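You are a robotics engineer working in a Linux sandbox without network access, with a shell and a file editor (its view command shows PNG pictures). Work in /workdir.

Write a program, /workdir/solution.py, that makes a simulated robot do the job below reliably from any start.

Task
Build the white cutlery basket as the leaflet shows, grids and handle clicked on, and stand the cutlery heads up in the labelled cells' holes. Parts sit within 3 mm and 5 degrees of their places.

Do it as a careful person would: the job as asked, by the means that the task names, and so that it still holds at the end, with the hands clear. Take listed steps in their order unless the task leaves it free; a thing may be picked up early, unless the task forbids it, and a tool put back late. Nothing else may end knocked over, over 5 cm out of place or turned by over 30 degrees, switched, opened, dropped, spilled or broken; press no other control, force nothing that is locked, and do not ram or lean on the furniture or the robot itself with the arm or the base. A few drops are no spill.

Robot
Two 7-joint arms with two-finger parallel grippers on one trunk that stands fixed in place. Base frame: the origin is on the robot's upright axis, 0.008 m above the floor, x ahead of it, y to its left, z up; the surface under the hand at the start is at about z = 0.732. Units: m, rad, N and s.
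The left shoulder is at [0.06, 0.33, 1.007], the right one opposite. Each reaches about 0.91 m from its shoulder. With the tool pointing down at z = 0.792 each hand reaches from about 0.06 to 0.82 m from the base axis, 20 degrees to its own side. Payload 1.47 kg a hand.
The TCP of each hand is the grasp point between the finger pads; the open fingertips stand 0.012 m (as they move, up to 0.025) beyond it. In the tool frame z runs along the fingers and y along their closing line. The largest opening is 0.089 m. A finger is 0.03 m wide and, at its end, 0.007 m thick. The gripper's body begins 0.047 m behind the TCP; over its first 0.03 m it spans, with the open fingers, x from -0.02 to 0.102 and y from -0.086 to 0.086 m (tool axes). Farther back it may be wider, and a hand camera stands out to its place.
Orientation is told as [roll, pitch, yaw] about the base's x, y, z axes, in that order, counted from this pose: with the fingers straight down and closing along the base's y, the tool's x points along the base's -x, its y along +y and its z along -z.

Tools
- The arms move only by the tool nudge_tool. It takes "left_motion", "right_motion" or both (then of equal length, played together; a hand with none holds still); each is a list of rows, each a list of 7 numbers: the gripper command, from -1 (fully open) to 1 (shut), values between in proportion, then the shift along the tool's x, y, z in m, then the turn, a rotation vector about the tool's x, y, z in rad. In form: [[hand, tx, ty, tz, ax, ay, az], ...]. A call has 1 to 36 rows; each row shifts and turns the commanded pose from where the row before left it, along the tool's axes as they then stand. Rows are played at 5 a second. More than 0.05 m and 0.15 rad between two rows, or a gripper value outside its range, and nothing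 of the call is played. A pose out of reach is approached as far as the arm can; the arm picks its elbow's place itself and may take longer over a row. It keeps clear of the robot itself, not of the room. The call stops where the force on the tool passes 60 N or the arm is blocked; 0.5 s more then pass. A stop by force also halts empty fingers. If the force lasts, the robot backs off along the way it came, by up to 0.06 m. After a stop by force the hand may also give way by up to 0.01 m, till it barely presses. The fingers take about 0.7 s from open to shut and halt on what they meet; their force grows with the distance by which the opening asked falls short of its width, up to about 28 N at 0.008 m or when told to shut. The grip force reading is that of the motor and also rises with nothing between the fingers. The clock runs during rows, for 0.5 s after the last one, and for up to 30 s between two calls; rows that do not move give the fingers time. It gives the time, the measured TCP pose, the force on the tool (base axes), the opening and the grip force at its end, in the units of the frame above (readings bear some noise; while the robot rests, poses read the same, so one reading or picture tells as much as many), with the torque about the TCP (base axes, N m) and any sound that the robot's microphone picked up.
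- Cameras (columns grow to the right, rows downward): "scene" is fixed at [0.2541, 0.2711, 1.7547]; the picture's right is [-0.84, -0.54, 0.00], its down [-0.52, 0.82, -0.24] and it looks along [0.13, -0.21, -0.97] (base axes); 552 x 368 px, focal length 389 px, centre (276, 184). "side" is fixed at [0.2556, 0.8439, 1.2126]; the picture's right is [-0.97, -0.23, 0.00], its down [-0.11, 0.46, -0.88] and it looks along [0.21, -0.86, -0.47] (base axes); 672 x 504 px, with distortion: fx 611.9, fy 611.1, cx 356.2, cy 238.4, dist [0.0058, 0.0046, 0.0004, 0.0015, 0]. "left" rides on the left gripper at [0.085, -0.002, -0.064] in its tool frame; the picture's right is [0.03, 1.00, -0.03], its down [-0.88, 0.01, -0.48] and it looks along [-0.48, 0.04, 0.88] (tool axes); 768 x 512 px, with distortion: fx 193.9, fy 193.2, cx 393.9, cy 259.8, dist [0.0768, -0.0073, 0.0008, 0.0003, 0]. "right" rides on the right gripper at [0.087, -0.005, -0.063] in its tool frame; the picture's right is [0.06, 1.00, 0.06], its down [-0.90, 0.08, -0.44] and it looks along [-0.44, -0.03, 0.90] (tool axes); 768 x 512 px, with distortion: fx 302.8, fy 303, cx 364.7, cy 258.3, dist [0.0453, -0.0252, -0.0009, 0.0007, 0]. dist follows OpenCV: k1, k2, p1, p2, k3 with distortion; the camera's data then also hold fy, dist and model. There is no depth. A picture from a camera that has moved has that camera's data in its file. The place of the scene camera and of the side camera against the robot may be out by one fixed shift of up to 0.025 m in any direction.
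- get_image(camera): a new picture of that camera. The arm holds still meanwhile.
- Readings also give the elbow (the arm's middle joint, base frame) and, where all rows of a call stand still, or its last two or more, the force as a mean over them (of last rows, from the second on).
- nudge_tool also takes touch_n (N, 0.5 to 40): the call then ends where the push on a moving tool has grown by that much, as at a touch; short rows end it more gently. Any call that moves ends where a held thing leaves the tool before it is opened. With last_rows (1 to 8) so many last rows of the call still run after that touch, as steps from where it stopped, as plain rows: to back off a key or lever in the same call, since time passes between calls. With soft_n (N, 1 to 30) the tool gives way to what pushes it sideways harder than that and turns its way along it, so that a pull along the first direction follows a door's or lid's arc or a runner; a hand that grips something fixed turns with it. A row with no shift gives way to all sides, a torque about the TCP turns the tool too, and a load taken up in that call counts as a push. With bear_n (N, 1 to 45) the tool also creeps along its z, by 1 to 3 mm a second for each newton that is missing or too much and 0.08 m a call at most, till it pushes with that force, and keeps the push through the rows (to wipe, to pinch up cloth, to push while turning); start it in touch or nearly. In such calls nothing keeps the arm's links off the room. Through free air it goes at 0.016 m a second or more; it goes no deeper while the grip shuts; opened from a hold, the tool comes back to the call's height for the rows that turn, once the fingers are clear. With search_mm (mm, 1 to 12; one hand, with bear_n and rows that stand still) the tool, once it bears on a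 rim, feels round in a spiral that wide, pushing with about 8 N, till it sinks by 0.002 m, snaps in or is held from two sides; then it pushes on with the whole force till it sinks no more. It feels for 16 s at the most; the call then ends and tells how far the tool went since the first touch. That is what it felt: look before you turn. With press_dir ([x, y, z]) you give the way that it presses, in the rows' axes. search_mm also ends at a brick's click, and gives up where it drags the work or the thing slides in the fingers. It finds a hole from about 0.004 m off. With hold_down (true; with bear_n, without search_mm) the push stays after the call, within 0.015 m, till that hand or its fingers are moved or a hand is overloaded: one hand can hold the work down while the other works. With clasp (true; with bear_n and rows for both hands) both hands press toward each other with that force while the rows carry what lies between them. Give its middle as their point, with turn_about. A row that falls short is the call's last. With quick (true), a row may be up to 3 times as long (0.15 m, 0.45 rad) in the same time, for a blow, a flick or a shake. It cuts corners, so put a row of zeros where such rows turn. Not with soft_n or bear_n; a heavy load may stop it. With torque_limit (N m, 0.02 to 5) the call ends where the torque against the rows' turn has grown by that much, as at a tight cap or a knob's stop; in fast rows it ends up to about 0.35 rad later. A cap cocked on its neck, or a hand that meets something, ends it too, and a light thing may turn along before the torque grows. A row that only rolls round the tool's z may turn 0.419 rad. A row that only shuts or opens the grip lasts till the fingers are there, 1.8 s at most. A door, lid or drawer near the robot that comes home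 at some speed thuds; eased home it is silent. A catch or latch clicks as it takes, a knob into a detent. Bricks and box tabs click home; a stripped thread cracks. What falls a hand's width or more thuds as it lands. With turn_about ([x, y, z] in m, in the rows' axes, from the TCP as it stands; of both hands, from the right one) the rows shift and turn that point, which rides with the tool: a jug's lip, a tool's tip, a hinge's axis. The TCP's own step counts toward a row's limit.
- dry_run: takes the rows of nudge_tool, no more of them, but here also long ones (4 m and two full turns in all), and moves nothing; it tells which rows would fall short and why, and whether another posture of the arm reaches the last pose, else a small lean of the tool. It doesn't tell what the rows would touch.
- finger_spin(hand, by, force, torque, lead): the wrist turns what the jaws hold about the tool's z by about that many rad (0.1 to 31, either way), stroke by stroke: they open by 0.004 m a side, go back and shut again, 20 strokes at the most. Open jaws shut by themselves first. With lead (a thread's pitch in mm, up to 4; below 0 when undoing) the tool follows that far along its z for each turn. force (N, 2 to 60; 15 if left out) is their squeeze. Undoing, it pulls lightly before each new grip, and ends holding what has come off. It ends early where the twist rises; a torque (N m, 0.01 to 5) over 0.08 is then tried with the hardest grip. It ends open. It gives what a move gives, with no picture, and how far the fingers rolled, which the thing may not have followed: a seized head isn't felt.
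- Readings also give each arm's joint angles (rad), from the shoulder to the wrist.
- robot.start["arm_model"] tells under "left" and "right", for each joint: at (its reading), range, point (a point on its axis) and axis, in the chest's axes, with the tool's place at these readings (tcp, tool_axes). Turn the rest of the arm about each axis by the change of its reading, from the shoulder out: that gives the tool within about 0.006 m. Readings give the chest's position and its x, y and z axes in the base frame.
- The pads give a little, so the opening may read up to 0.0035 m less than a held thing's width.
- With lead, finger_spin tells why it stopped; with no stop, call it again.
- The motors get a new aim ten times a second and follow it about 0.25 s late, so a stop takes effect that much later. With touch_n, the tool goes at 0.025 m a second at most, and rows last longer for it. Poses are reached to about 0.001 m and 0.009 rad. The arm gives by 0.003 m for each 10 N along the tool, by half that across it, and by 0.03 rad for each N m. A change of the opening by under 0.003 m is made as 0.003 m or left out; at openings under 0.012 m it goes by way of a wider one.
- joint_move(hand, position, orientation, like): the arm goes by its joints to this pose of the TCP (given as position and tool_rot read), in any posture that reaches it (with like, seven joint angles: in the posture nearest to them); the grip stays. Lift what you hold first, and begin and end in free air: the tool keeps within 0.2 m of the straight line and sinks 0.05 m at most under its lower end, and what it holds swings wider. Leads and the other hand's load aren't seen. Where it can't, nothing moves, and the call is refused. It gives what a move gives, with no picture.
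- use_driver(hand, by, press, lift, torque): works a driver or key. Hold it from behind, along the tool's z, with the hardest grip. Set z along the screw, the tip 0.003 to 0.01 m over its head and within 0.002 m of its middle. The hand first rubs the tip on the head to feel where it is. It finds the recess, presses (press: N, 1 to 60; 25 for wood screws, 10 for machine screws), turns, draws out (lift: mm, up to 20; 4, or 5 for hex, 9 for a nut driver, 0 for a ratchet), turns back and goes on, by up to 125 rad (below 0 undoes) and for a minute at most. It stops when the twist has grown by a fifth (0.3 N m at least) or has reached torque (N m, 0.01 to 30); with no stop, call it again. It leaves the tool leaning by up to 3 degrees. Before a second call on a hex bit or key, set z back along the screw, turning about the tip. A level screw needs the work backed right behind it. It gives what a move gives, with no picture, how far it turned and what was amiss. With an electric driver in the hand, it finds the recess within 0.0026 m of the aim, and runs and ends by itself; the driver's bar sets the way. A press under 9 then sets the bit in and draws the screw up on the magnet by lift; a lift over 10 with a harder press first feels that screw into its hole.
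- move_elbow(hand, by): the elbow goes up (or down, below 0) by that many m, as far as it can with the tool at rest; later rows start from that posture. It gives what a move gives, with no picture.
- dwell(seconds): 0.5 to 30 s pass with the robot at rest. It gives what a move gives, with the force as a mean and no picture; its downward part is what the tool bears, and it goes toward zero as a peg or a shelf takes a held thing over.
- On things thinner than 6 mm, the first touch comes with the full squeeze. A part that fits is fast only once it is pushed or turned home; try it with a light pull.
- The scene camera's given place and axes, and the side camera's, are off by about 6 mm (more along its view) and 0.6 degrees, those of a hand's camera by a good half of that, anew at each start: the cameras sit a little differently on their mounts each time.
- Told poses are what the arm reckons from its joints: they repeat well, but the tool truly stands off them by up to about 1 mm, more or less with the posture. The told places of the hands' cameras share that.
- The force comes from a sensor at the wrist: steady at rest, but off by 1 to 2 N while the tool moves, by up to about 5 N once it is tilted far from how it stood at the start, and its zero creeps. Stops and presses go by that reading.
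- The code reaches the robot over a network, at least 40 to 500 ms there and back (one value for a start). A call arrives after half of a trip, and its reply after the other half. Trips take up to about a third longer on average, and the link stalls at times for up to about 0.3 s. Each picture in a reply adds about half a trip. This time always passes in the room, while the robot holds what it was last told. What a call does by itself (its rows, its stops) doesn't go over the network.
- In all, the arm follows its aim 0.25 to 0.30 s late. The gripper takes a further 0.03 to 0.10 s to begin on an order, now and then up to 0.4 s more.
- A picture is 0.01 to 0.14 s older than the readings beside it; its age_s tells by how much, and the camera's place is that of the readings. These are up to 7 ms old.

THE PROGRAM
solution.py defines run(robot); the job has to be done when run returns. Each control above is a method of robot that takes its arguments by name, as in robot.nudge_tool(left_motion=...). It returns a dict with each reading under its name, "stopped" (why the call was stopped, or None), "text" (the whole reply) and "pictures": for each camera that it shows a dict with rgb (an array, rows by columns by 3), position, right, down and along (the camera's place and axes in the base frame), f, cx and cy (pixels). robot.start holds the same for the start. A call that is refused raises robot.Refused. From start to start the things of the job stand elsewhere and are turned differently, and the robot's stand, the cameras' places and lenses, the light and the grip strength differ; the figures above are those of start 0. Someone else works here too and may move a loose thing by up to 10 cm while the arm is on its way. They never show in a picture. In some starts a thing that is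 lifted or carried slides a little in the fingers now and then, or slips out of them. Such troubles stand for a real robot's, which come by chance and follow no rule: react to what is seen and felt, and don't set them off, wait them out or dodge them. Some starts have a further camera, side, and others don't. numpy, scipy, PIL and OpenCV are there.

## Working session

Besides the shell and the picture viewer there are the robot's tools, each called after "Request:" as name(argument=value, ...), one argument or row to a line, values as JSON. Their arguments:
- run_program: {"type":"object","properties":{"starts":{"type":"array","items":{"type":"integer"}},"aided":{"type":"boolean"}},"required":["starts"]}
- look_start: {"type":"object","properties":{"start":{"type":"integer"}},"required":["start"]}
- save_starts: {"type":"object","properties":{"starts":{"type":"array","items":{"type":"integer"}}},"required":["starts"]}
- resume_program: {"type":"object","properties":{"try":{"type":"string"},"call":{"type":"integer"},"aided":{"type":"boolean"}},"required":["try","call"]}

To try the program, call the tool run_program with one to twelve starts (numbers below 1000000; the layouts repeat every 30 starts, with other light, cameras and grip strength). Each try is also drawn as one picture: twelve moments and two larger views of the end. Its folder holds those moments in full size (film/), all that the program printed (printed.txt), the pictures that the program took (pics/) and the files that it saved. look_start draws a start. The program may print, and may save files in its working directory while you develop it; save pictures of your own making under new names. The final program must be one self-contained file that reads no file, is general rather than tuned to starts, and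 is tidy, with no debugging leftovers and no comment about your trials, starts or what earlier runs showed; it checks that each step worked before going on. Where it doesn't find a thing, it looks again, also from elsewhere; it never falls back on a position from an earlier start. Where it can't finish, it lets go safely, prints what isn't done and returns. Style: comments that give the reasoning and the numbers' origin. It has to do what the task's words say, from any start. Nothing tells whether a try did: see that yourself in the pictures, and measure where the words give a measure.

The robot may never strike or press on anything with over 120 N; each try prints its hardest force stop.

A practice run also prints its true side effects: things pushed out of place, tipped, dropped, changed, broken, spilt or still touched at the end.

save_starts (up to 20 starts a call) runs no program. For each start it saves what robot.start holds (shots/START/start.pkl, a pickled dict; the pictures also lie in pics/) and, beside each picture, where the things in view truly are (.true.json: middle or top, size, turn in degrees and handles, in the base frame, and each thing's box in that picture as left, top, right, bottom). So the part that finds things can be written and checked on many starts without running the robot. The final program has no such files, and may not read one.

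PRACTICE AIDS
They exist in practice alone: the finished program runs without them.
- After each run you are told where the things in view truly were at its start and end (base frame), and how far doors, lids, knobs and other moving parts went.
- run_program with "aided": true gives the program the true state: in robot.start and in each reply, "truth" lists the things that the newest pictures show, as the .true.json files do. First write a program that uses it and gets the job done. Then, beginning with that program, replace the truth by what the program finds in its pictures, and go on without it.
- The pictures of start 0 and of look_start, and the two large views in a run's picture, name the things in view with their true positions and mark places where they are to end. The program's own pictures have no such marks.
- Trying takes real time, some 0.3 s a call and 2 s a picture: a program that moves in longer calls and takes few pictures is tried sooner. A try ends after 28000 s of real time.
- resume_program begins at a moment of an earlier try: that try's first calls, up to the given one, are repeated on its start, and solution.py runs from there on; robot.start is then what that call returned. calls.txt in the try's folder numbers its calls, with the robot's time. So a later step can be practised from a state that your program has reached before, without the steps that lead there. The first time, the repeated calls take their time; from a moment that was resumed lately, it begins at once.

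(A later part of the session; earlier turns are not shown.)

```bash
cd /workdir && cat src/d_view.py; cat dev/t51.py; cat dev/e10.py; cat dev/mk.sh
```

```text
# ----------------------------------------------------------------------------------------------
# Pictures and model fitting
# ----------------------------------------------------------------------------------------------

# How far a camera's told seat and the told pose of a tool may be out (shift, turn).
SEAT_ERROR = [0.004] * 3 + [0.005] * 3
TOOL_ERROR = [0.0003] * 3 + [0.0007] * 3


class Camera:
    """What is learnt about a camera during the job: its true seat and how it shows colours."""

    def __init__(self):
        self.fix = np.eye(4)
        self.gain = np.ones(3, np.float32)
        self.wood = self.table = None


def told_place(picture):
    axes = np.column_stack([picture["right"], picture["down"], picture["along"]])
    return pose(picture["position"], rot(rotvec(axes)))


class View:
    """One picture from the hand at `tool`; `blinds` are the hands' (shape, pose) pairs."""

    def __init__(self, picture, camera, tool, blinds):
        self.rgb = np.asarray(picture["rgb"], np.float32)
        self.camera, self.tool, self.blinds = camera, tool, blinds
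        self.told = told_place(picture)
        self.focal = np.array([picture["f"], picture.get("fy", picture["f"])], np.float32)
        self.centre = np.array([picture["cx"], picture["cy"]], np.float32) - 0.5
        self.lens = [float(k) for k in picture.get("dist", np.zeros(5))]

    @property
    def T(self):
        return self.told @ self.camera.fix

    def changed(self, **values):
        view = copy.copy(self)
        vars(view).update(values)
        return view

    def pixels(self, points):
        """Pixels of points in camera axes; far off the picture where the lens model folds back."""
        x, y = (points[..., i] / np.maximum(points[..., 2], 1e-3) for i in (0, 1))
        k1, k2, p1, p2, k3 = self.lens
        r = x * x + y * y
        gain = 1 + r * (k1 + r * (k2 + r * k3))
        uv = np.stack([x * gain + 2 * p1 * x * y + p2 * (r + 2 * x * x),
                       y * gain + p1 * (r + 2 * y * y) + 2 * p2 * x * y], -1) * self.focal + self.centre
        uv[(r > 4) | (1 + r * (3 * k1 + 5 * r * k2) < 0.6)] = -1000
        return uv

    def project(self, points):
        return self.pixels(apply(inv(self.T), points))

    def holds(self, uv, border=2):
        height, width = self.rgb.shape[:2]
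        return (abs(uv[..., 0] - width / 2) < width / 2 - border) & (abs(uv[..., 1] - height / 2) < height / 2 - border)

    def shows(self, points, bodies=()):
        """Which points are in the picture and behind neither a hand nor these (shape, pose) pairs."""
        shown = self.holds(self.project(points))
        for shape, T in [*bodies, *self.blinds]:
            shown[shown] = ~shape.hides(apply(inv(T), points[shown]), apply(inv(T), self.T[:3, 3]))
        return shown

    def depths(self, bodies):
        """For each pixel, how deep (up to 1 m) it sees before a hand or one of the bodies is in the way."""
        height, width = self.rgb.shape[:2]
        bent = (lattice(np.arange(1.5, height, 4), np.arange(1.5, width, 4))[:, ::-1] - self.centre) / self.focal
        rays = cv2.undistortPoints(bent[:, None], np.eye(3), np.array(self.lens))[:, 0]
        ends = apply(self.T, np.column_stack([rays, np.ones(len(rays))]))
        depths = np.min([shape.entry(apply(inv(T), ends), apply(inv(T), self.T[:3, 3]))
                         for shape, T in [*bodies, *self.blinds]], axis=0)
        return cv2.resize(depths.reshape(height // 4, -1).astype(np.float32), (width, height),
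                          interpolation=cv2.INTER_NEAREST)

    def colours(self, uv):
        """White-balanced colours at a 2-d array of pixels."""
        return cv2.remap(self.rgb, uv.astype(np.float32), None, cv2.INTER_LINEAR) * self.camera.gain

    def on_level(self, points, z):
        """Where the lines of sight to these points pass the height z."""
        eye = self.T[:3, 3]
        return eye + (points - eye) * ((z - eye[2]) / (points[..., 2:] - eye[2]))


def sample(views, points, bodies=()):
    """The colours of these points in all the pictures that show them."""
    return np.vstack([view.colours(view.project(points)[None])[0][view.shows(points, bodies)] for view in views])


def excess(rgb, a, b):
    """By what share of the brightest channel one channel tops another."""
    return (rgb[..., a] - rgb[..., b]) / (brightness(rgb) + 10)


def brightness(rgb):
    return np.maximum(np.maximum(rgb[..., 0], rgb[..., 1]), rgb[..., 2])


def tint(rgb, colour, camera):
    """A figure that grows toward the named colour, even where blur mixes it with its surroundings."""
    if colour == "black":
        return -brightness(rgb) / 255
    if colour == "grey":
        return -np.maximum(abs(excess(rgb, 0, 2)), abs(excess(rgb, 1, 0)))
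    if colour in ("teal", "blue"):  # weighted by brightness, so that glare and shade leave it alike
        return excess(rgb, 2, 0) * np.sqrt(brightness(rgb) / brightness(camera.wood))
    return excess(rgb, 0, 1 if colour == "red" else 2)


def likeness(rgb, colour, camera):
    """How much a 2-d array of white-balanced colours looks like the named one, from 0 to 1.

    The table is greenish and the wood yellowish, so grey, teal and yellow are judged against them.
    """
    def hue_near(degrees, spread):
        return ramp(abs((hue - degrees + 180) % 360 - 180), spread + 6, spread - 2)

    if colour == "black":
        return ramp(brightness(rgb), 90, 50)
    hue, saturation, value = cv2.split(cv2.cvtColor(rgb.astype(np.float32), cv2.COLOR_RGB2HSV))
    own, table, wood = (tint(c, colour, camera) for c in (rgb, camera.table, camera.wood))
    if colour == "grey":
        tinged = np.maximum(excess(rgb, 0, 2) / excess(camera.wood, 0, 2),
                            excess(rgb, 1, 0) / excess(camera.table, 1, 0))
        return ramp(tinged, 0.8, 0.4) * ramp(saturation, 0.4, 0.25) * ramp(value / brightness(camera.wood), 1.1, 0.8)
    if colour == "teal":
        return hue_near(187, 23) * ramp(own - max(table, 0.05), 0.04, 0.12)
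    if colour == "yellow":
        return hue_near(52, 14) * ramp(own - wood, 0.08, 0.2)
    return hue_near({"blue": 226, "red": 352}[colour], 20) * ramp(saturation, 0.2, 0.38) * ramp(value, 20, 40)


Edges = collections.namedtuple("Edges", "points normals places clarity lengths reach")


def find_edges(view, shape, seen_as, others, reach):
    """Look up to `reach` mm across each visible model edge for the picture's edge.

    seen_as takes model points into camera axes. For each model point it returns the edge's normal
    in the picture, where along it the edge was found and how clearly (0 to 1), how much the point
    counts (less where points crowd in the picture) and the reach in px.
    """
    eye = inv(seen_as)[:3, 3]
    rows = shape.edges(eye, (view.T @ seen_as)[2, :3])
    for side in (-1, 1):  # an edge that barely peeps out from behind another would be taken for that one
        rows = rows[~shape.hides(rows[:, :3], eye + side * 0.02 * norm(eye - rows[:, :3])[:, None] * rows[:, 6:9])]
    rows = rows[view.shows(apply(view.T @ seen_as, rows[:, :3]), others)]
    if len(rows):
        points = apply(seen_as, rows[:, :3])
        reach = np.clip(round(reach * MM * view.focal[0] / np.median(points[:, 2])), 2, 25)
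        rows = rows[view.holds(view.pixels(points), reach + 4)]
    if not len(rows):
        return Edges(np.zeros((0, 3)), np.zeros((0, 2)), *np.zeros((4, 0)))
    uv, ahead, outside = (view.pixels(apply(seen_as, rows[:, :3] + 0.1 * MM * d))
                          for d in (0, rows[:, 3:6], rows[:, 6:9]))
    along, look = unit(ahead - uv), rows[:, 9:]
    normals = along[:, ::-1] * [1, -1]
    normals *= np.sign(np.sum(normals * (outside - uv), 1, keepdims=True))
    offsets = np.arange(-reach - 2.5, reach + 2.6, 0.5)
    line = uv[:, None] + offsets[:, None] * normals[:, None]
    profile = sum(view.colours(line + side * along[:, None]) for side in (-1, 0, 1)) / 3
    slope = profile[:, 4:-6] - profile[:, 6:-4]
    # Blue counts most in brightness: there the white rim differs most from the wood.
    strength = np.where(abs(look) == 1, look * (slope @ [0.3, 0.6, 0.8]), norm(slope))
    score = strength.clip(0)
    if shape.colour:  # colour is more blurred than brightness, so it is read 2.5 px to either side
        like, own = likeness(profile, shape.colour, view.camera), tint(profile, shape.colour, view.camera)
        fitting = np.maximum(like[:, :-10] * (1 - 0.7 * like[:, 10:]), 0.7 * ramp(own[:, :-10] - own[:, 10:], 0.03, 0.15))
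        score = np.where(look == OUTLINE, score * fitting, score)
    peak = (strength[:, 1:-1] >= strength[:, :-2]) & (strength[:, 1:-1] > strength[:, 2:])
    score, offsets = score[:, 1:-1] * peak, offsets[6:-6]
    best, row = np.argmax(np.sqrt(score) * np.exp(-(offsets / reach) ** 2), 1), np.arange(len(rows))
    before, top, after = (strength[row, best + i] for i in range(3))
    found = offsets[best] + np.clip(0.25 * (before - after) / np.minimum(before - 2 * top + after, -1e-6), -0.3, 0.3)
    # Grain makes steps of up to 3 grey levels a pixel; from 10 on an edge is certain.
    return Edges(rows[:, :3], normals, np.sum(normals * uv, 1) + found, ramp(score[row, best], 3, 10),
                 ramp(norm(ahead - uv), 0, 0.12), np.full(len(rows), reach))


def solve(misfit, x, spread, cut, weight=1.0):
    """Robust Gauss-Newton steps on a misfit in px; `spread` is how far from 0 x is expected."""
    spread, here = np.asarray(spread, float), misfit(x)
    slopes = np.stack([misfit(x + 1e-6 * e) - here for e in np.eye(len(x))], 1) / 1e-6
    slopes[norm(slopes) > 1e6] = 0
    for _ in range(5):
        error = misfit(x)
        weighted = slopes.T * (weight / (1 + (error / cut) ** 2) ** 2)
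        x = x - np.linalg.solve(weighted @ slopes + np.diag(spread ** -2), weighted @ error + x / spread ** 2)
    return x


def fit_edges(terms, placing, spread, reaches, x=None):
    """Fit the unknowns x so that the models' edges lie on those of the pictures.

    terms are (view, shape, things that may hide it); placing(x) gives each term's matrix from
    model to camera axes. Returns x and, for each term, how many edge points fit and how many showed.
    """
    def misfits(x):
        return [np.sum(term[0].pixels(apply(M, edges.points)) * edges.normals, 1) - edges.places
                for term, M, edges in zip(terms, placing(x), found)]

    x = np.zeros(len(spread)) if x is None else x
    for reach in reaches:
        found = [find_edges(view, shape, M, others, reach) for (view, shape, others), M in zip(terms, placing(x))]
        x = solve(lambda x: np.concatenate(misfits(x)), x, spread, np.concatenate([e.reach for e in found]) / 2,
                  np.concatenate([e.clarity * e.lengths for e in found]))
    return x, np.array([(e.lengths @ ((abs(error) < e.reach / 2) & (e.clarity > 0.2)), e.lengths.sum())
                        for error, e in zip(misfits(x), found)])


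def share(counts):
    """The share of edge points that fit; a few points alone prove little."""
    fitting, showing = np.reshape(counts, (-1, 2)).sum(0)
    return fitting / (showing + 5)


def fit_pose(shape, T, views, others, reaches, spread, pivot):
    """Fit one shape's pose; `spread` is the expected shift and turn of `pivot`, a frame in the shape."""
    seen_as, back = [inv(view.T) @ T @ pivot for view in views], inv(pivot)

    def placing(x):
        move = nudged(x) @ back
        return [M @ move for M in seen_as]

    x, counts = fit_edges([(view, shape, others) for view in views], placing, spread, reaches)
    return T @ pivot @ nudged(x) @ back, counts
exec(open('dev/c2.py').read())
class FR:
    def __init__(s,V): s.V=list(V); s.arms=[0,1]
    def picture(s,a): return s.V[a]
    def look(s,*a): return []
def relocate(f):
    S,V,seat=undump(f); j=Job.__new__(Job); j.scene=S; j.rig=FR(V); j.locate(seat); return S,V,seat
if __name__=='__main__' and 'W' not in globals():
  ims=[]
  for a in sys.argv[1:]:
    run,n=a.split(':'); S,V,seat=relocate('runs/%s/st/%03d_reg.pkl'%(run,int(n))); P0=S.basket@seat.place
    print(np.degrees(rotvec(inv(P0)@seat.part.T)),[(apply(inv(P0),v.T[:3,3])*1000).round() for v in V])
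    sh=copy.copy(seat.kind.whole); sh.skin=np.vstack([seat.kind.head.skin,[[0,0,0.08]]])
    ims+=[drawfit(v,sh,seat.part.T,S.bodies(seat.part),(300,330),pad=20) for v in V]
  tile(ims,min(4,len(ims)),'v/a.png',(300,330))
_run=run
def run(robot):
    global SPY
    SPY=Spy(robot); hooks(); hooks2()
    try: _run(SPY)
    finally: dump('truth',SPY.truths); P('end',time.process_time())
cat src/*.py dev/spy.py dev/e10.py > solution.py && python3 -c "import solution" && rm -rf __pycache__
```

```bash
cd /workdir && cat dev/tr.sh; bash dev/tr.sh runs/032_start15 150 | head -70; cat dev/t29.py
```

```text
# tr.sh rundir : condensed trace
grep -v " reg \|gauge\|steer\|lower\|let_go\| press\|fetched\|heard\| post\| park\| insert\|touch" $1/trace.txt | cut -c1-${2:-170} | uniq -f2 -c | sed 's/^ *1 //'
      4 27 43s REFUSED joint_move right it found no way there; nothing moved
      4 61 97s REFUSED joint_move left it found no way there; nothing moved
74 121s calib 8 10 [548.28  -2.06 751.39] k 0.9800 0.98 cpu 34.39
74 121s search 18 {'grid': 3, 'handle': 1, 'fork': 2, 'spoon': 2, 'teaspoon': 2, 'divider': 2} -> 12 cpu 13.35
74 121s PLAN divider left cost 0.0 at [-37.6 169.3   0.1] tilt1 yaw175 open 31.92 to [ 0.  41.5  3.6] tilt0 yaw-5 h 0.0 cpu 0.18
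100 179s PLAN divider left cost 0.0 at [-37.2 211.5   0.2] tilt1 yaw175 open 31.92 to [  0.  -41.5   3.6] tilt0 yaw-5 h 0.0 cpu 0.16
115 212s !! joint_move {'stopped': 'stopped (left hand): the held thing left the tool; the commanded pose is now the measured one', 'stopped (left han
116 214s TROUBLE the divider left the left hand teal 91:50; grey 78:44/79:60/71:72;
129 237s search 4 {'divider': 1} -> 11 cpu 2.96
141 262s search 4 {'divider': 1} -> 11 cpu 3.33
      4 152 286s REFUSED joint_move right it found no way there; nothing moved
163 307s search 4 {'divider': 1} -> 11 cpu 3.91
175 335s search 4 {'divider': 1} -> 11 cpu 3.54
187 361s search 4 {'divider': 1} -> 11 cpu 2.42
199 385s search 4 {'divider': 1} -> 11 cpu 3.39
199 385s TROUBLE no divider was found grey 47:25/39:55/41:55; grey 4:108/3:74/7:121;
211 410s search 4 {'divider': 1} -> 11 cpu 2.95
      4 220 430s REFUSED joint_move right it found no way there; nothing moved
231 451s search 4 {'divider': 1} -> 11 cpu 3.29
243 477s search 4 {'divider': 1} -> 11 cpu 3.99
255 502s search 4 {'divider': 1} -> 11 cpu 2.77
267 527s search 4 {'divider': 1} -> 12 cpu 1.87
267 527s PLAN none 1 cpu 1.36
267 527s PLAN divider left cost 3.42 at [-182.6   24.3    8.7] tilt89 yaw85 open 102.87 to [-122.5   37.4    2. ] tilt90 yaw-5 h 0.0 cpu 0.59
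278 556s TROUBLE the divider is no longer where it was grey 0:63; grey 18:62;
291 580s search 3 {'divider': 1} -> 11 cpu 2.19
303 605s search 4 {'divider': 1} -> 11 cpu 2.62
      4 314 626s REFUSED joint_move right it found no way there; nothing moved
325 647s search 4 {'divider': 1} -> 11 cpu 2.63
337 672s search 4 {'divider': 1} -> 11 cpu 3.41
349 697s search 4 {'divider': 1} -> 11 cpu 2.44
361 722s search 4 {'divider': 1} -> 11 cpu 3.59
361 722s TROUBLE no divider was found grey 0:22/6:50/14:85/11:93; grey 39:25/28:51/10:85/65:51;
373 748s search 4 {'divider': 1} -> 11 cpu 2.6
      4 382 766s REFUSED joint_move right it found no way there; nothing moved
393 787s search 4 {'divider': 1} -> 11 cpu 2.82
405 813s search 4 {'divider': 1} -> 11 cpu 4.6
417 839s search 4 {'divider': 1} -> 11 cpu 2.34
429 864s search 4 {'divider': 1} -> 11 cpu 3.21
429 864s TROUBLE no divider was found grey 21:85/2:56/16:87/7:146; grey 30:5/19:20/15:101/14:96;
441 889s search 4 {'divider': 1} -> 11 cpu 3.13
      4 450 907s REFUSED joint_move right it found no way there; nothing moved
461 928s search 4 {'divider': 1} -> 11 cpu 3.31
473 955s search 4 {'divider': 1} -> 11 cpu 3.21
485 980s search 4 {'divider': 1} -> 11 cpu 2.52
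497 1005s search 4 {'divider': 1} -> 12 cpu 1.91
497 1005s PLAN divider right cost 1.19 at [-179.1 -151.2   13.5] tilt88 yaw-95 open 9.92 to [  0.  -41.5   3.6] tilt0 yaw175 h 19.0 cpu 1.89
507 1032s TROUBLE the divider is no longer where it was grey 0:80; grey 0:80;
516 1046s search 3 {'divider': 1} -> 11 cpu 1.32
529 1075s search 4 {'divider': 1} -> 11 cpu 2.6
      4 538 1093s REFUSED joint_move right it found no way there; nothing moved
549 1114s search 4 {'divider': 1} -> 11 cpu 2.65
561 1139s search 4 {'divider': 1} -> 11 cpu 4.06
573 1170s search 4 {'divider': 1} -> 11 cpu 2.54
585 1195s search 4 {'divider': 1} -> 12 cpu 1.53
585 1195s PLAN none 1 cpu 1.57
585 1195s PLAN none 1 cpu 2.21
585 1195s PLAN divider left cost 3.42 at [-184.4   78.4    6.9] tilt85 yaw-95 open 90.87 to [-122.5   37.4    2. ] tilt90 yaw175 h 0.0 cpu 0.74
598 1229s TROUBLE the divider is no longer where it was grey 0:63; grey 3:62;
613 1258s search 3 {'divider': 1} -> 11 cpu 2.58
625 1284s search 4 {'divider': 1} -> 11 cpu 2.96
      4 634 1302s REFUSED joint_move right it found no way there; nothing moved
645 1323s search 4 {'divider': 1} -> 12 cpu 2.6
645 1323s PLAN divider right cost 2.42 at [-208.8 -145.8   -3. ] tilt88 yaw76 open 60.1 to [  0.  -41.5   3.6] tilt0 yaw175 h 47.0 cpu 2.89
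647 1334s TROUBLE no free way for the left hand
651 1344s TROUBLE the divider is no longer where it was grey 25:114; grey 16:114;
656 1355s end 219.9
# offline kinematic play-through of the whole job
W=1; exec(open('dev/t22.py').read())
LOG=[]
def _move(s,*path,**k):
    for B in path:
        for sh in np.linspace(0,1,int(max(apart(s.aim,B)[0]/0.03,apart(s.aim,B)[1]/0.1))+2)[1:]:
            q=s.linkage.inverse(between(s.aim,B,sh),0.02)
            if not len(q): LOG.append('REACH'); break
            b0=s.linkage.forward(s.joints)[1]; d=norm(s.linkage.forward(q)[1]-b0).max(1)
            if d.min()>0.1: LOG.append('JUMP%s'%s.joints)
            q=q[d<d.min()+0.02]
            s.joints=q[np.argmin(norm(q-s.joints))]
        s.tool=s.aim=B
    if s.part: s.part.T=s.tool@s.held
    return True
def _swing(s,T,q,*a):
    N[0]+=1; s.tool=s.aim=T; s.joints=q
    if s.part: s.part.T=s.tool@s.held
    return True
def _gap(s,g): s.gap=s.asked_gap=g
Arm.move,Arm.swing,Arm.set_gap=_move,_swing,_gap
def _fetch(s):
    a,pk=s.arm,s.pick; s.rig.travel_over(a,pk.stance); s.post_watcher(); a.move(s.part.T@pk.twin@s.grip.T); a.gap=s.grip.width
    a.part,a.held,a.width=s.part,inv(s.grip.T),s.grip.width; a.move(raised(a.aim,0.025))
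    LOG.append('%s%s%.1f'%(s.kind.name[0],a.name[0].upper(),s.grip.cost)+('h%.0f'%(s.put.height*1000) if s.put.height else ''))
def _insert(s):
    s.bring()
    if not s.post or apart(s.watcher.tool,s.post.T)[0]>0.005: LOG.append('NOWATCH')
    s.arm.move(raised(s.goal,s.put.height)@s.grip.T); s.let_go(); s.part.T=s.goal; return True
def _down(s): s.bring(); s.arm.move(raised(s.goal,s.put.height)@s.grip.T); s.let_go(); s.part.T=s.goal; LOG.append('(lay)')
Transfer.fetch,Transfer.insert,Transfer.set_down=_fetch,_insert,_down
Job.locate=lambda *a:None
Scene.lose=lambda *a:None
_r=Rig._routes
def _routes(*a):
    for r in _r(*a):
        if len(r)>2: LOG.append('via')
        yield r
Rig._routes=_routes
_ti=Trouble.__init__; Trouble.__init__=lambda e,m:(LOG.append('<%s>'%m),_ti(e,m))[1]
if 'W2' not in globals():
  for s in map(int,sys.argv[1:]):
    rig,S,seats=world(s); j=Job.__new__(Job); j.rig,j.scene,j.seats=rig,S,[Seat(k,p) for k,p in seats]; LOG.clear(); N=[0]; t0=time.time()
    j.find_parts=lambda k:None
    for a in rig.arms: rig.park(a)
    for seat in j.seats:
        if not j.loose(seat.kind): LOG.append('--'); continue
        try: j.fill(seat,[])
        except Trouble:
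            seat.part=seat.part or j.loose(seat.kind)[0]; seat.part.T,seat.part.seated=S.basket@seat.place,True
            for a in rig.arms: a.part=None
    j.clear_hands()
    print(s,'%.2f'%S.basket[0,3],*LOG,N,'%.0fs'%(time.time()-t0),flush=True)
```

```bash
cd /workdir && cat src/b_kin.py; cat dev/spy.py
```

```text
# ----------------------------------------------------------------------------------------------
# Arm geometry
# ----------------------------------------------------------------------------------------------

class Linkage:
    """One arm's joints (axes z y z y z y z when all read zero), with a closed-form inverse."""

    def __init__(self, model, chest):
        T, points, axes = np.eye(4), [], []
        for axis, point, angle in zip(model["axis"], model["point"], model["at"]):
            axes.append(T[:3, :3] @ axis)
            points.append(apply(T, point))
            T = T @ about(point, turn(unit(np.array(axis)), -angle))
        self.shoulder = points[1] + chest
        self.upper, self.fore = points[3] - points[1], points[5] - points[3]
        self.wrist = apply(T, model["tcp"]) - points[5]
        self.sign = np.round(np.sum(axes, axis=1))
        self.low, self.high = np.array(model["range"]).T

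    def forward(self, q):
        """For rows of joint angles: tool poses, and balls (points, radii) that wrap the links."""
        q = np.atleast_2d(q) * self.sign
        frames = list(itertools.accumulate(
            (rot(q[:, [i]] * (EY if i % 2 else EZ)) for i in range(7)), np.matmul))
        elbow = self.shoulder + frames[2] @ self.upper
        wrist = elbow + frames[3] @ self.fore
        tool = np.tile(np.eye(4), (len(q), 1, 1))
        tool[:, :3, :3], tool[:, :3, 3] = frames[6] @ rot(EZ * np.pi), wrist + frames[5] @ self.wrist
        # The forearm starts about 0.1 m to the right of the elbow and curves in toward the wrist.
        balls = [elbow, elbow + frames[3] @ [0, -0.1, 0], elbow + frames[3] @ [-0.06, -0.09, 0.12],
                 wrist - frames[3] @ [0, 0, 0.11], wrist, wrist + frames[4] @ [0, 0.06, 0],
                 tool[:, :3, 3] - 0.25 * tool[:, :3, 2], tool[:, :3, 3] - 0.17 * tool[:, :3, 2]]
        return tool, np.stack(balls, 1), np.array([0.06, 0.05, 0.04, 0.05, 0.05, 0.045, 0.05, 0.045])

    def inverse(self, T, margin=0.12):
        """All postures that reach T, this far inside the joint limits; the last joint is swept."""
        q7 = np.tile(np.arange(-3.0, 3.0, 0.02), 2)
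        branch = np.repeat([1, -1], len(q7) // 2)
        hand = T[:3, :3] @ rot(-(q7 + np.pi)[:, None] * EZ)
        reach = T[:3, 3] - hand @ self.wrist - self.shoulder
        a, b = norm(self.upper), norm(self.fore)
        bend = np.arccos(np.clip((norm(reach) ** 2 - a * a - b * b) / (2 * a * b), -1, 1))
        q4 = bend + np.arctan2(self.upper[0], self.upper[2]) - np.arctan2(self.fore[0], self.fore[2])
        knee = rot(q4[:, None] * EY)
        # Swing the bent arm onto the wrist, then about that line till joints 5 and 6 are square.
        own, line = unit(self.upper + knee @ self.fore), unit(reach)
        swing = rot(unit(np.cross(own, line)) * np.arccos(np.clip(np.sum(own * line, 1), -1, 1))[:, None])
        fore, pin = (swing @ knee)[:, :, 2], hand[:, :, 1]
        c = np.sum(fore * line, 1) * np.sum(pin * line, 1)
        u, v = np.sum(fore * pin, 1) - c, np.sum(np.cross(line, fore) * pin, 1)
        ratio = -c / np.maximum(np.hypot(u, v), 1e-9)
        upper = rot(line * (np.arctan2(v, u) + branch * np.arccos(np.clip(ratio, -1, 1)))[:, None]) @ swing
        rest = (upper @ knee).transpose(0, 2, 1) @ hand
        q = np.stack([np.arctan2(upper[:, 1, 2], upper[:, 0, 2]), np.arccos(np.clip(upper[:, 2, 2], -1, 1)),
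                      np.arctan2(upper[:, 2, 1], -upper[:, 2, 0]), q4,
                      np.arctan2(-rest[:, 0, 1], rest[:, 1, 1]), np.arctan2(-rest[:, 2, 0], rest[:, 2, 2]), q7], 1)
        q = q[(abs(ratio) <= 1) & (bend > 2 * margin)]
        twin = q.copy()
        twin[:, :3] = wrap(q[:, :3] * [1, -1, 1] + [np.pi, 0, np.pi])
        q = np.vstack([q, twin]) * self.sign
        return q[np.all((q > self.low + margin) & (q < self.high - margin), axis=1)]




import pickle,time,os,sys,io,traceback
np.set_printoptions(suppress=True,precision=2,linewidth=200)
class Spy:
    def __init__(s,r): s.r=r; s.start=r.start; s.Refused=r.Refused; s.n=0; s.f=open('trace.txt','w'); s.clock=0; s.truth=None; s.truths=[]
    def __getattr__(s,name):
        if name.startswith('__'): raise AttributeError(name)
        def call(**k):
            s.n+=1
            try: o=getattr(s.r,name)(**k)
            except s.r.Refused as e: s.n-=1; P('REFUSED',name,k.get('hand'),str(e)[:150].replace('it found no way there; nothing moved',''),np.array(k.get('like',0)),np.array(k.get('position',0))); raise
            s.clock=o.get('clock',s.clock); s.truth=o.get('truth') or s.truth
            if o.get('truth'): s.truths.append((s.n,o['truth']))
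            ex={a:str(v)[:220] for a,v in o.items() if not a.startswith(('left','right','chest','stopped in')) and a not in('text','pictures','truth','stops so far','clock','arm_model') and v and 'as was asked' not in str(v)}
            if ex: P('!!',name,ex)
            if name=='joint_move':
                d=abs(np.array(o[k['hand']+'_joint angles'])-k['like']).max()
                if d>0.3: P('!! posture differs',np.array(k['like']),o[k['hand']+'_joint angles'])
            s.last=o
            return o
        return call
def P(*a): print(SPY.n,'%.0fs'%SPY.clock,*[round(float(v),2) if isinstance(v,(float,np.floating)) else v for v in a],file=SPY.f,flush=True)
class Pk(pickle.Pickler):
    def persistent_id(s,o):
        if isinstance(o,Spy): return 'SPY'
        if isinstance(o,type) and globals().get(o.__name__) is o and o.__name__!='Rotation': return o.__name__
        if isinstance(o,np.ndarray) and o.ndim==3 and id(o) in PICS: return PICS[id(o)][0]
class Un(pickle.Unpickler):
    def persistent_load(s,p):
        if not p.endswith('.png'): return globals().get(p)
        a=cv2.imread(p)[...,::-1].astype(np.float32); PICS[id(a)]=(p,None); return a
PICS={}; GAPS=[]
def dump(name,o):
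    os.makedirs('st',exist_ok=True); Pk(open('st/%03d_%s.pkl'%(SPY.n,name),'wb')).dump(o)
def undump(f): return Un(open(f,'rb')).load()
def wrapm(cls,name,before=None,after=None):
    f=getattr(cls,name) if cls else globals()[name]
    def g(*a,**k):
        if before: before(*a,**k)
        t=time.process_time(); r=f(*a,**k)
        if after: after(r,time.process_time()-t,*a,**k)
        return r
    setattr(cls,name,g) if cls else globals().__setitem__(name,g)
def _pic(v,t,rig,arm):
    os.makedirs('im',exist_ok=True); v.n=SPY.n; v.hand=arm.name; f=os.path.abspath('im/%03d_%s.png'%(SPY.n,arm.name)); cv2.imwrite(f,v.rgb[...,::-1].astype('u1'),[cv2.IMWRITE_PNG_COMPRESSION,1]); PICS[id(v.rgb)]=(f,None)
def where(S,T): return '%s tilt%.0f yaw%.0f'%((apply(inv(S.basket),T[:3,3])*1000).round(1),np.degrees(np.arccos(np.clip(T[2,2],-1,1))),np.degrees(np.arctan2(-T[0,1],T[1,1])))
def hooks():
    wrapm(Rig,'picture',after=_pic)
    wrapm(None,'calibrate',lambda *a:dump('calib',a),lambda r,t,c,f,g:P('calib',len(c),len(f),r[0][:3,3]*1000,'k %.4f'%r[1],r[2],'cpu',t))
def pq(cn): return '/'.join('%d:%d'%(100*share(c),c[1]) for c in np.reshape(cn,(-1,2)) if c[1])
def hooks2():
    C=[]
    def fp(r,t,shape,T,*a): C.append((shape,T,r))
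    wrapm(None,'fit_pose',after=fp)
    wrapm(None,'plan_transfer',after=lambda p,t,rig,parts,*a:P('PLAN',*((p.pick.part.kind.name,p.arm.name,'cost',p.grip.cost,'at',where(rig.scene,p.pick.part.T),'open',p.pick.opening*1000,'to',where(rig.scene,rig.scene.basket@p.put.goal.place),'h',p.put.height*1000) if p else ('none',len(parts))),'cpu',t))
    def st(s):
        a=s.arm; D=inv(s.goal)@s.part.T; return '%s r%s F%s gap%.1f'%((D[:3,3]*1000).round(2),np.degrees(rotvec(D)).round(1),a.force.round(1),a.gap*1000)
    def g1(r,t,s):
        D=s.arm.held@s.grip.T; P('gauge',st(s),'slid',(D[:3,3]*1000).round(1),np.degrees(rotvec(D)).round(1),pq(max(C,key=lambda c:share(c[2][1]))[2][1]),len(C),'cpu',t)
    wrapm(Transfer,'gauge',lambda s:(C.clear(),globals().__setitem__('TR',s)),g1)
    def r0(S,views,*a,**k): S._b=S.basket; S._t=[v.told for v in views]; dump('reg',(S,views,globals().get('TR')))
    wrapm(Scene,'register',r0,lambda r,t,S,views,*a,**k:P(' reg',pq(r.reshape(len(views),-1,2).sum(1)),((S.basket-S._b)[:3,3]*1000).round(2),*[((v.told-T)[:3,3]*1000).round(1) for v,T in zip(views[:2],S._t)]))
    for n in ('steer','lower','insert','let_go'): wrapm(Transfer,n,after=lambda r,t,s,*a,n=n:P(' '+n,st(s),'' if r is None else r))
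    def f1(r,t,s): P('fetched gap %.1f/%.1f'%(s.arm.gap*1000,s.grip.width*1000),*['%s %s %s;'%(sh.colour[0],pq(c[-1]),((B-A)[:3,3]*1000).round(1) if len(c)>1 or i==0 else '') for i,(sh,A,(B,c)) in enumerate(C)])
    wrapm(Transfer,'fetch',lambda s:C.clear(),f1)
    def pw(r,t,s):
        if t>0.01: e=apply(inv(s.goal),(s.watcher.tool@s.watcher.mount)[:3,3]); P(' post',bool(s.post),(e*1000).round(),'cpu',t)
    wrapm(Transfer,'post_watcher',after=pw)
    wrapm(Rig,'park',lambda r,a:P(' park',a.name))
    def pr(a,point,lowest,free):
        a.L=[]; m=a.move
        def mv(*p,**k): r=m(*p,**k); a.L.append('%.1f%s%s'%((apply(a.tool,point)[2]-lowest)*1000,(a.force-free).round(),'*'*a.heard_snap)); return r
        a.move=mv
    wrapm(Arm,'press',pr,lambda r,t,a,*p:(P(' press',*a.L),vars(a).pop('move')))
    wrapm(Trouble,'__init__',lambda e,m:P('TROUBLE',m,*['%s %s;'%(sh.colour,pq(c)) for sh,A,(B,c) in C[-2:]]))
    wrapm(Scene,'search',lambda S,v,w:dump('search',(S,v,w)),lambda r,t,S,v,w:P('search',len(v),{k.name:n for k,n in w.items()},'->',len(S.parts),'cpu',t))
    wrapm(Job,'fill',lambda j,*s:dump('job',j))
    wrapm(Job,'square',after=lambda r,t,j,s:P('square',r,GAPS[-1:]))
    wrapm(Arm,'set_gap',after=lambda r,t,a,g:g==0 and GAPS.append(round(a.gap*1000,1)))
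    wrapm(Job,'push_home',after=lambda r,t,j,s:P('push_home',s.kind.name,r))
    def loc(r,t,j,s):
        D=inv(j.scene.basket@s.place)@s.part.T; ts=[t for n,x in SPY.truths[-2:] for t in x if t['name'].split()[-1]==s.kind.name]; q=min(ts,key=lambda t:norm(np.array(t['centre'])-s.part.middle)) if ts else None
        P('locate',s.kind.name,((apply(D,EZ*s.kind.guided)-EZ*s.kind.guided)*1000).round(1),np.degrees(rotvec(D)).round(1),pq(max(C,key=lambda c:share(c[2][1]))[2][1]),q and ('true',q.get('tilt'),round((q['yaw']+180-np.degrees(rotvec(j.scene.basket)[2]))%180-90)),'cpu',t)
    wrapm(Job,'locate',lambda j,s:(C.clear(),globals().__setitem__('TR',s)),loc)
    wrapm(None,'plan_finish',after=lambda r,t,*a:P(' finish',*((r[0].name,r[1].cost,r[1].width*1000) if r else ['none']),'cpu',t))
```

```bash
cd /workdir && grep -h "lower.*False" runs/032_start*/trace.txt | cut -c1-110 | head -30; grep -n -B8 -A3 "push_home" runs/032_start5/trace.txt | cut -c1-330 | head -40
```

```text
89 140s  lower [ 0.31 -0.43  0.07] r[-0.1 -0.1  0.1] F[ 0.1 -0.3  1.4] gap3.9 False
117 195s  lower [ 0.32 -0.18 -0.13] r[-0.2 -0.   0. ] F[ 0.4 -0.2  1.3] gap3.9 False
142 246s  lower [ 0.2  -0.42  1.02] r[ 0.1 -0.1  0.3] F[-0.2  0.   1. ] gap52.3 False
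178 320s  lower [-0.04 -0.48  1.19] r[0.  0.1 0. ] F[-0.1 -0.6  1.2] gap52.3 False
251 463s  lower [-0.01  0.11  2.53] r[-0.   0.1  0.1] F[-0.4 -0.6  0.9] gap11.7 False
97 172s  lower [ 0.48 -0.39  0.17] r[-0.1  0.2 -0. ] F[ 0.3 -0.5  0.5] gap3.6 False
82 156s  lower [-0.57 -0.11 -0.02] r[-0.2  0.  -0.1] F[-0.1  0.3  0.5] gap3.6 False
110 220s  lower [ 0.52 -0.3   0.19] r[-0.1 -0.2  0.2] F[ 0.3 -0.2  0.7] gap3.6 False
135 279s  lower [0.4  0.3  1.32] r[0.2 0.1 0. ] F[ 0.  -0.3  0.2] gap50.8 False
168 349s  lower [ 0.36 -0.06  1.25] r[0.3 0.2 0.1] F[ 0.2 -0.5  0.8] gap50.8 False
210 445s  lower [ 0.39 -0.34 -0.9 ] r[-0.1  0.  -0.2] F[-0.7 -0.1  0.4] gap50.8 False
311 673s  lower [-0.15 -0.47  2.72] r[-0.2  0.1 -0.3] F[-0.5 -0.1  1.1] gap11.2 False
98 181s  lower [-0.38  0.18  0.51] r[-0.2 -0.1 -0.2] F[ 0.  -0.2  1. ] gap3.9 False
197 375s  lower [-0.37 -0.35  1.31] r[-0.1 -0.1 -0.1] F[0. 0. 0.] gap51.9 False
229 442s  lower [0.53 0.21 1.39] r[ 0.4  0.2 -0.1] F[-0.6 -0.6  0.5] gap51.9 False
263 499s  lower [-0.6   0.22 25.97] r[-0.1  0.2  0.1] F[ 0.2 -0.4 -0.3] gap11.7 False
269 510s  lower [-0.13  0.26  1.94] r[-0.2 -0.   0.1] F[ 0.1 -0.6  0.5] gap11.7 False
93 146s  lower [-0.37  0.16  1.02] r[-0.1  0.1 -0.1] F[0.2 0.1 0.8] gap3.6 False
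118 195s  lower [0.01 0.75 1.19] r[ 0.2 -0.1 -0. ] F[0.4 0.  1.4] gap3.6 False
177 313s  lower [-0.1  -0.13  1.37] r[-0.2 -0.1  0.1] F[-0.2  0.   0.6] gap51.6 False
248 447s  lower [-0.32 -0.29 27.32] r[ 0.1  0.2 -0. ] F[-0.7 -0.4  0.2] gap11.6 False
254 459s  lower [0.57 0.18 1.69] r[-0.1  0.1 -0.1] F[-0.2 -0.3  0.6] gap11.6 False
83 149s  lower [ 0.23 -0.19  0.43] r[-0.1 -0.2  0.1] F[-0.5 -0.2  0.6] gap3.9 False
109 204s  lower [-0.12  0.19  0.6 ] r[-0.2  0.1  0.1] F[-0.3 -0.3  0.9] gap3.9 False
135 262s  lower [ 0.43 -0.03  1.27] r[ 0.1 -0.2 -0. ] F[-0.5 -0.2  0.4] gap52.8 False
222 441s  lower [ 0.24 -0.26  1.5 ] r[-0.2  0.  -0.2] F[-0.1 -0.2  0. ] gap52.8 False
281 567s  lower [-0.4  -0.15  1.45] r[ 0.   0.1 -0.1] F[ 0.  -0.3  0.2] gap52.8 False
495 1029s  lower [0.19 0.46 2.21] r[ 0.1 -0.1  0. ] F[ 1.  -0.2  1. ] gap11.7 False
89 152s  lower [ 0.24 -0.36 -0.33] r[-0.  -0.  -0.1] F[ 0.1 -0.2  0.9] gap3.7 False
116 206s  lower [-0.37 -0.97 58.36] r[-0.   0.   0.1] F[ 0.3 -0.2 -1.2] gap3.7 False
33-147 286s  press 4.1[-1.  1.  7.] 4.0[-0.  1. 10.] 4.0[-2.  1. 14.] 3.8[-2.  1. 17.] 3.6[-2.  0. 20.] 3.4[-1.  1. 23.] 3.0[ 0.  0. 24.] 0.2[-1.  1. 25.] 0.1[-0. -0. 28.] -0.3[-1.  0. 27.] -0.0[0. 0. 3.]
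34-150 292s  let_go [ 1.09 -0.46 -3.  ] r[-0.3 -1.8 -0.1] F[-0.3 -0.4 -0.3] gap63.2 
35-150 292s  insert [ 1.09 -0.46 -3.  ] r[-0.3 -1.8 -0.1] F[-0.3 -0.4 -0.3] gap63.2 False
36-152 292s  reg 83:193/92:270 [ 0.41 -0.67  0.01] [0.1 0.1 0.2] [-0.1 -0.  -0.2]
37-152 292s locate grid [-0.3  0.3  0.4] [-0.2  0.3  0.1] 90:181/92:146 ('true', 0, 0) cpu 0.2
38-152 292s  finish left 0.0 0 cpu 0.03
39-165 322s !! nudge_tool {'heard': 'snap'}
40-166 324s  press 6.1[-1.  0.  4.] 6.0[-0. -0.  7.] 6.0[-2.  1. 11.] 5.9[-2.  2. 14.] 5.9[-2.  1. 17.] 5.8[-1.  1. 20.] 5.7[-2.  1. 24.] 5.3[-4.  1. 27.] 4.9[-2.  1. 26.]* 5.2[ 0. -0.  0.]*
41:167 326s push_home grid True
42-169 326s  reg 88:229/96:257 [ 0.44 -0.23  0.03] [-0.   0.   0.2] [ 0.  -0.  -0.2]
43-169 326s locate grid [-0.   0.4 -0.1] [ 0.3 -0.2  0. ] 83:177/95:135 ('true', 0, 0) cpu 0.22
44-169 326s PLAN grid left cost 0.31 at [-148.6  297.1   -0.1] tilt0 yaw133 open 80.91 to [ 0.  0. 77.] tilt0 yaw-7 h 0.0 cpu 0.87
--
60-233 463s  press 4.3[-2.  1.  6.] 4.3[-2.  0. 10.] 4.2[-3.  1. 13.] 4.2[-3.  2. 16.] 4.0[-2.  0. 19.] 3.8[-3.  1. 22.] 3.6[-1.  1. 24.] 3.0[-2.  1. 27.] -7.3[ 4. -2. 15.] -7.2[ 1. -1.  1.]
61-236 470s  let_go [  0.13  -0.7  -10.17] r[0.5 1.6 0. ] F[ 0.1 -0.3 -0.1] gap63.2 
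62-236 470s  insert [  0.13  -0.7  -10.17] r[0.5 1.6 0. ] F[ 0.1 -0.3 -0.1] gap63.2 False
63-238 470s  reg 81:199/85:258 [-0.2   0.52 -0.05] [ 0.  -0.3  0.2] [-0.   0.3 -0.1]
64-238 470s locate grid [-0.3  0.1  1.3] [-0.1  0.1  0.2] 90:147/81:156 ('true', 0, 0) cpu 0.24
65-238 470s  finish left 0.21 0 cpu 0.05
66-253 505s !! nudge_tool {'heard': 'snap'}
67-254 508s  press 6.4[-0.  0.  4.] 6.3[-1.  0.  7.] 6.3[-3.  1. 10.] 6.3[-2.  1. 13.] 6.4[-2.  1. 16.] 6.3[-3.  2. 19.] 6.3[-3.  1. 22.] 6.3[-1. -1. 24.] 6.3[-2.  0. 28.] 6.3[-2.  0. 28.] 5.3[-2.  0. 26.]* 5.6[0. 0. 1.]*
68:255 510s push_home grid True
69-257 510s  reg 89:400/93:180 [ 0.34 -0.31  0.22] [-0.1 -0.3 -0.1] [ 0.1  0.2 -0.1]
70-257 510s locate grid [ 0.1 -0.1 -0.1] [-0.1 -0.1  0.1] 83:157/92:129 ('true', 0, 0) cpu 0.23
71-257 510s PLAN grid left cost 0.63 at [-193.1  160.8   -0. ] tilt1 yaw175 open 80.91 to [  0.  -86.6  77. ] tilt0 yaw-7 h 0.0 cpu 0.72
--
79-282 569s  lower [-0.26 -0.31  1.36] r[-0.1  0.  -0.1] F[-0.4 -0.3  1.7] gap52.8 True
80-292 589s  press 4.3[-2.  1.  6.] 4.3[-1.  0.  9.] 4.2[-2.  1. 12.] 4.2[-1.  0. 15.] 4.1[-0. -0. 18.] 3.8[-2.  1. 21.] 3.5[-3.  1. 24.] 3.3[-2.  0. 26.] -4.6[ 2. -2. 17.] -4.5[ 1. -1.  1.]
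81-295 596s  let_go [-0.07 -0.26 -7.49] r[-0.9 -1.4  0.1] F[ 0.3 -0.3 -0.3] gap63.2 
82-295 596s  insert [-0.07 -0.26 -7.49] r[-0.9 -1.4  0.1] F[ 0.3 -0.3 -0.3] gap63.2 False
83-297 596s  reg 87:108/70:177 [-0.01  0.08 -0.11] [0.1 0.2 0.3] [-0.1 -0.2 -0.2]
84-297 596s locate grid [-0.1  0.   1.2] [-0.3 -0.1 -0.2] 88:136/85:161 ('true', 0, 0) cpu 0.23
85-297 596s  finish right 0.0 0 cpu 0.03
86-323 657s  press 69.4[-0.  0.  0.] 66.8[-2.  0.  1.] 63.6[-1.  0. -0.] 59.7[-1.  0.  0.] 57.3[-2.  0.  1.] 55.1[-2.  1.  2.] 51.1[-0.  0.  0.] 48.9[-2.  0.  1.] 45.9[-2.  0.  1.] 42.4[-2.  0.  0.] 40.5[-3.  0.  2.] 36.4[-1. -0.  1.] 34.0[-2.  0.  1.] 30.2[-1. -0.  0.] 26.8[-1. -0.  0.] 24.2[-1. -0.  0.] 21.8[-1. -1.  2.] 19.3[
87:324 659s push_home grid False
88-324 659s TROUBLE the grid is not in its place teal 88:136/85:161; teal 88:136/84:161;
89-339 689s search 4 {'grid': 1} -> 12 cpu 3.01
90-341 689s  reg 87:112/77:162 [-0.05 -0.15 -0.12] [ 0.1 -0.   0.2] [-0.1  0.  -0.1]
91-341 689s locate grid [-0.2  0.2  1.2] [-0.2  0.1 -0.2] 89:135/87:135 ('true', 0, 0) cpu 0.25
92-341 689s  finish right 0.0 0 cpu 0.03
```

```bash
cd /workdir && cat dev/sub.py && cat dev/c2.py && cat dev/par.sh && grep -c "locate \(fork\|spoon\|teaspoon\)" runs/0{28,29,30,31,32}_start*/trace.txt | tr '\n' ' '; du -sh runs; df -h . | tail -1
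```

```text
def sub(f,*pairs):
    f='/workdir/'+f; s=open(f).read()
    for a,b in zip(pairs[::2],pairs[1::2]):
        if isinstance(a,tuple):
            assert s.count(a[0])==1,(f,s.count(a[0]),a[0]); i=s.index(a[0]); j=s.index(a[1],i+1) if a[1] else len(s); s=s[:i]+b+s[j:]
        else:
            assert s.count(a)==1,(f,s.count(a),a); s=s.replace(a,b)
    open(f,'w').write(s)
exec(open('dev/common.py').read()); exec(open('dev/spy.py').read())
def truth(d):
    f=glob.glob(d+'/st/*truth.pkl'); T={}
    for n,ts in (undump(f[0]) if f else []):
        for t in ts: T[t['name'],tuple(np.round(t['centre'],2))]=t
    return list(T.values())
def drawfit(v,shape,T,others,size=(250,250),pad=12,reach=1.5):
    M=inv(v.T)@T; e=find_edges(v,shape,M,others,reach); P=v.pixels(apply(M,e.points)); A=v.pixels(apply(M,shape.skin if shape.boxes else e.points)); A=A[v.holds(A)]
    if not len(A): return np.zeros((size[1],size[0],3),'u1')
    lo=np.maximum(A.min(0)-pad,0).astype(int); hi=np.minimum(A.max(0)+pad,v.rgb.shape[1::-1]).astype(int); zoom=min(size[0]/(hi-lo)[0],size[1]/(hi-lo)[1])
    im=cv2.resize(v.rgb[lo[1]:hi[1],lo[0]:hi[0]]*v.camera.gain,None,fx=zoom,fy=zoom,interpolation=cv2.INTER_CUBIC).clip(0,255).astype('u1')
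    err=np.sum(P*e.normals,1)-e.places
    for p,a,w,r in zip((P-lo+0.5)*zoom-0.5,err,e.clarity,e.reach): cv2.circle(im,(int(p[0]*16),int(p[1]*16)),18,(255,0,0) if w<=0.2 else (0,255,0) if abs(a)<r/2 else (255,0,255),-1,cv2.LINE_AA,4)
    return im
def centre(p):
    H=max(s.skin[:,2].max() for s,_ in p.bodies()); return apply(p.T,[0,0,H/2])
def fixv(V):
    for v in V:
        if not hasattr(v,'tool'): v.tool=v.blinds[0 if v.hand=='left' else 1][1]
    return V
# par.sh script args... : split args over two processes
s=$1; shift; n=$(( ($#+1)/2 )); export OMP_NUM_THREADS=1 OPENBLAS_NUM_THREADS=1
python3 $s ${@:1:$n} > /tmp/o1 2>&1 & python3 $s ${@:$((n+1))} > /tmp/o2 2>&1; wait; cat /tmp/o1 /tmp/o2
runs/028_start9/trace.txt:6 runs/029_start1/trace.txt:0 runs/029_start11/trace.txt:13 runs/029_start13/trace.txt:12 runs/029_start2/trace.txt:16 runs/029_start21/trace.txt:12 runs/029_start25/trace.txt:13 runs/029_start3/trace.txt:13 runs/029_start7/trace.txt:14 runs/032_start10/trace.txt:12 runs/032_start14/trace.txt:0 runs/032_start15/trace.txt:0 runs/032_start17/trace.txt:15 runs/032_start19/trace.txt:12 runs/032_start20/trace.txt:0 runs/032_start4/trace.txt:12 runs/032_start5/trace.txt:12 runs/032_start6/trace.txt:0 runs/032_start8/trace.txt:12 5.4G	runs
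/dev/vda        252G  7.2G   75G   9% /grep: runs/030_start*/trace.txt: No such file or directory
grep: runs/031_start*/trace.txt: No such file or directory
```

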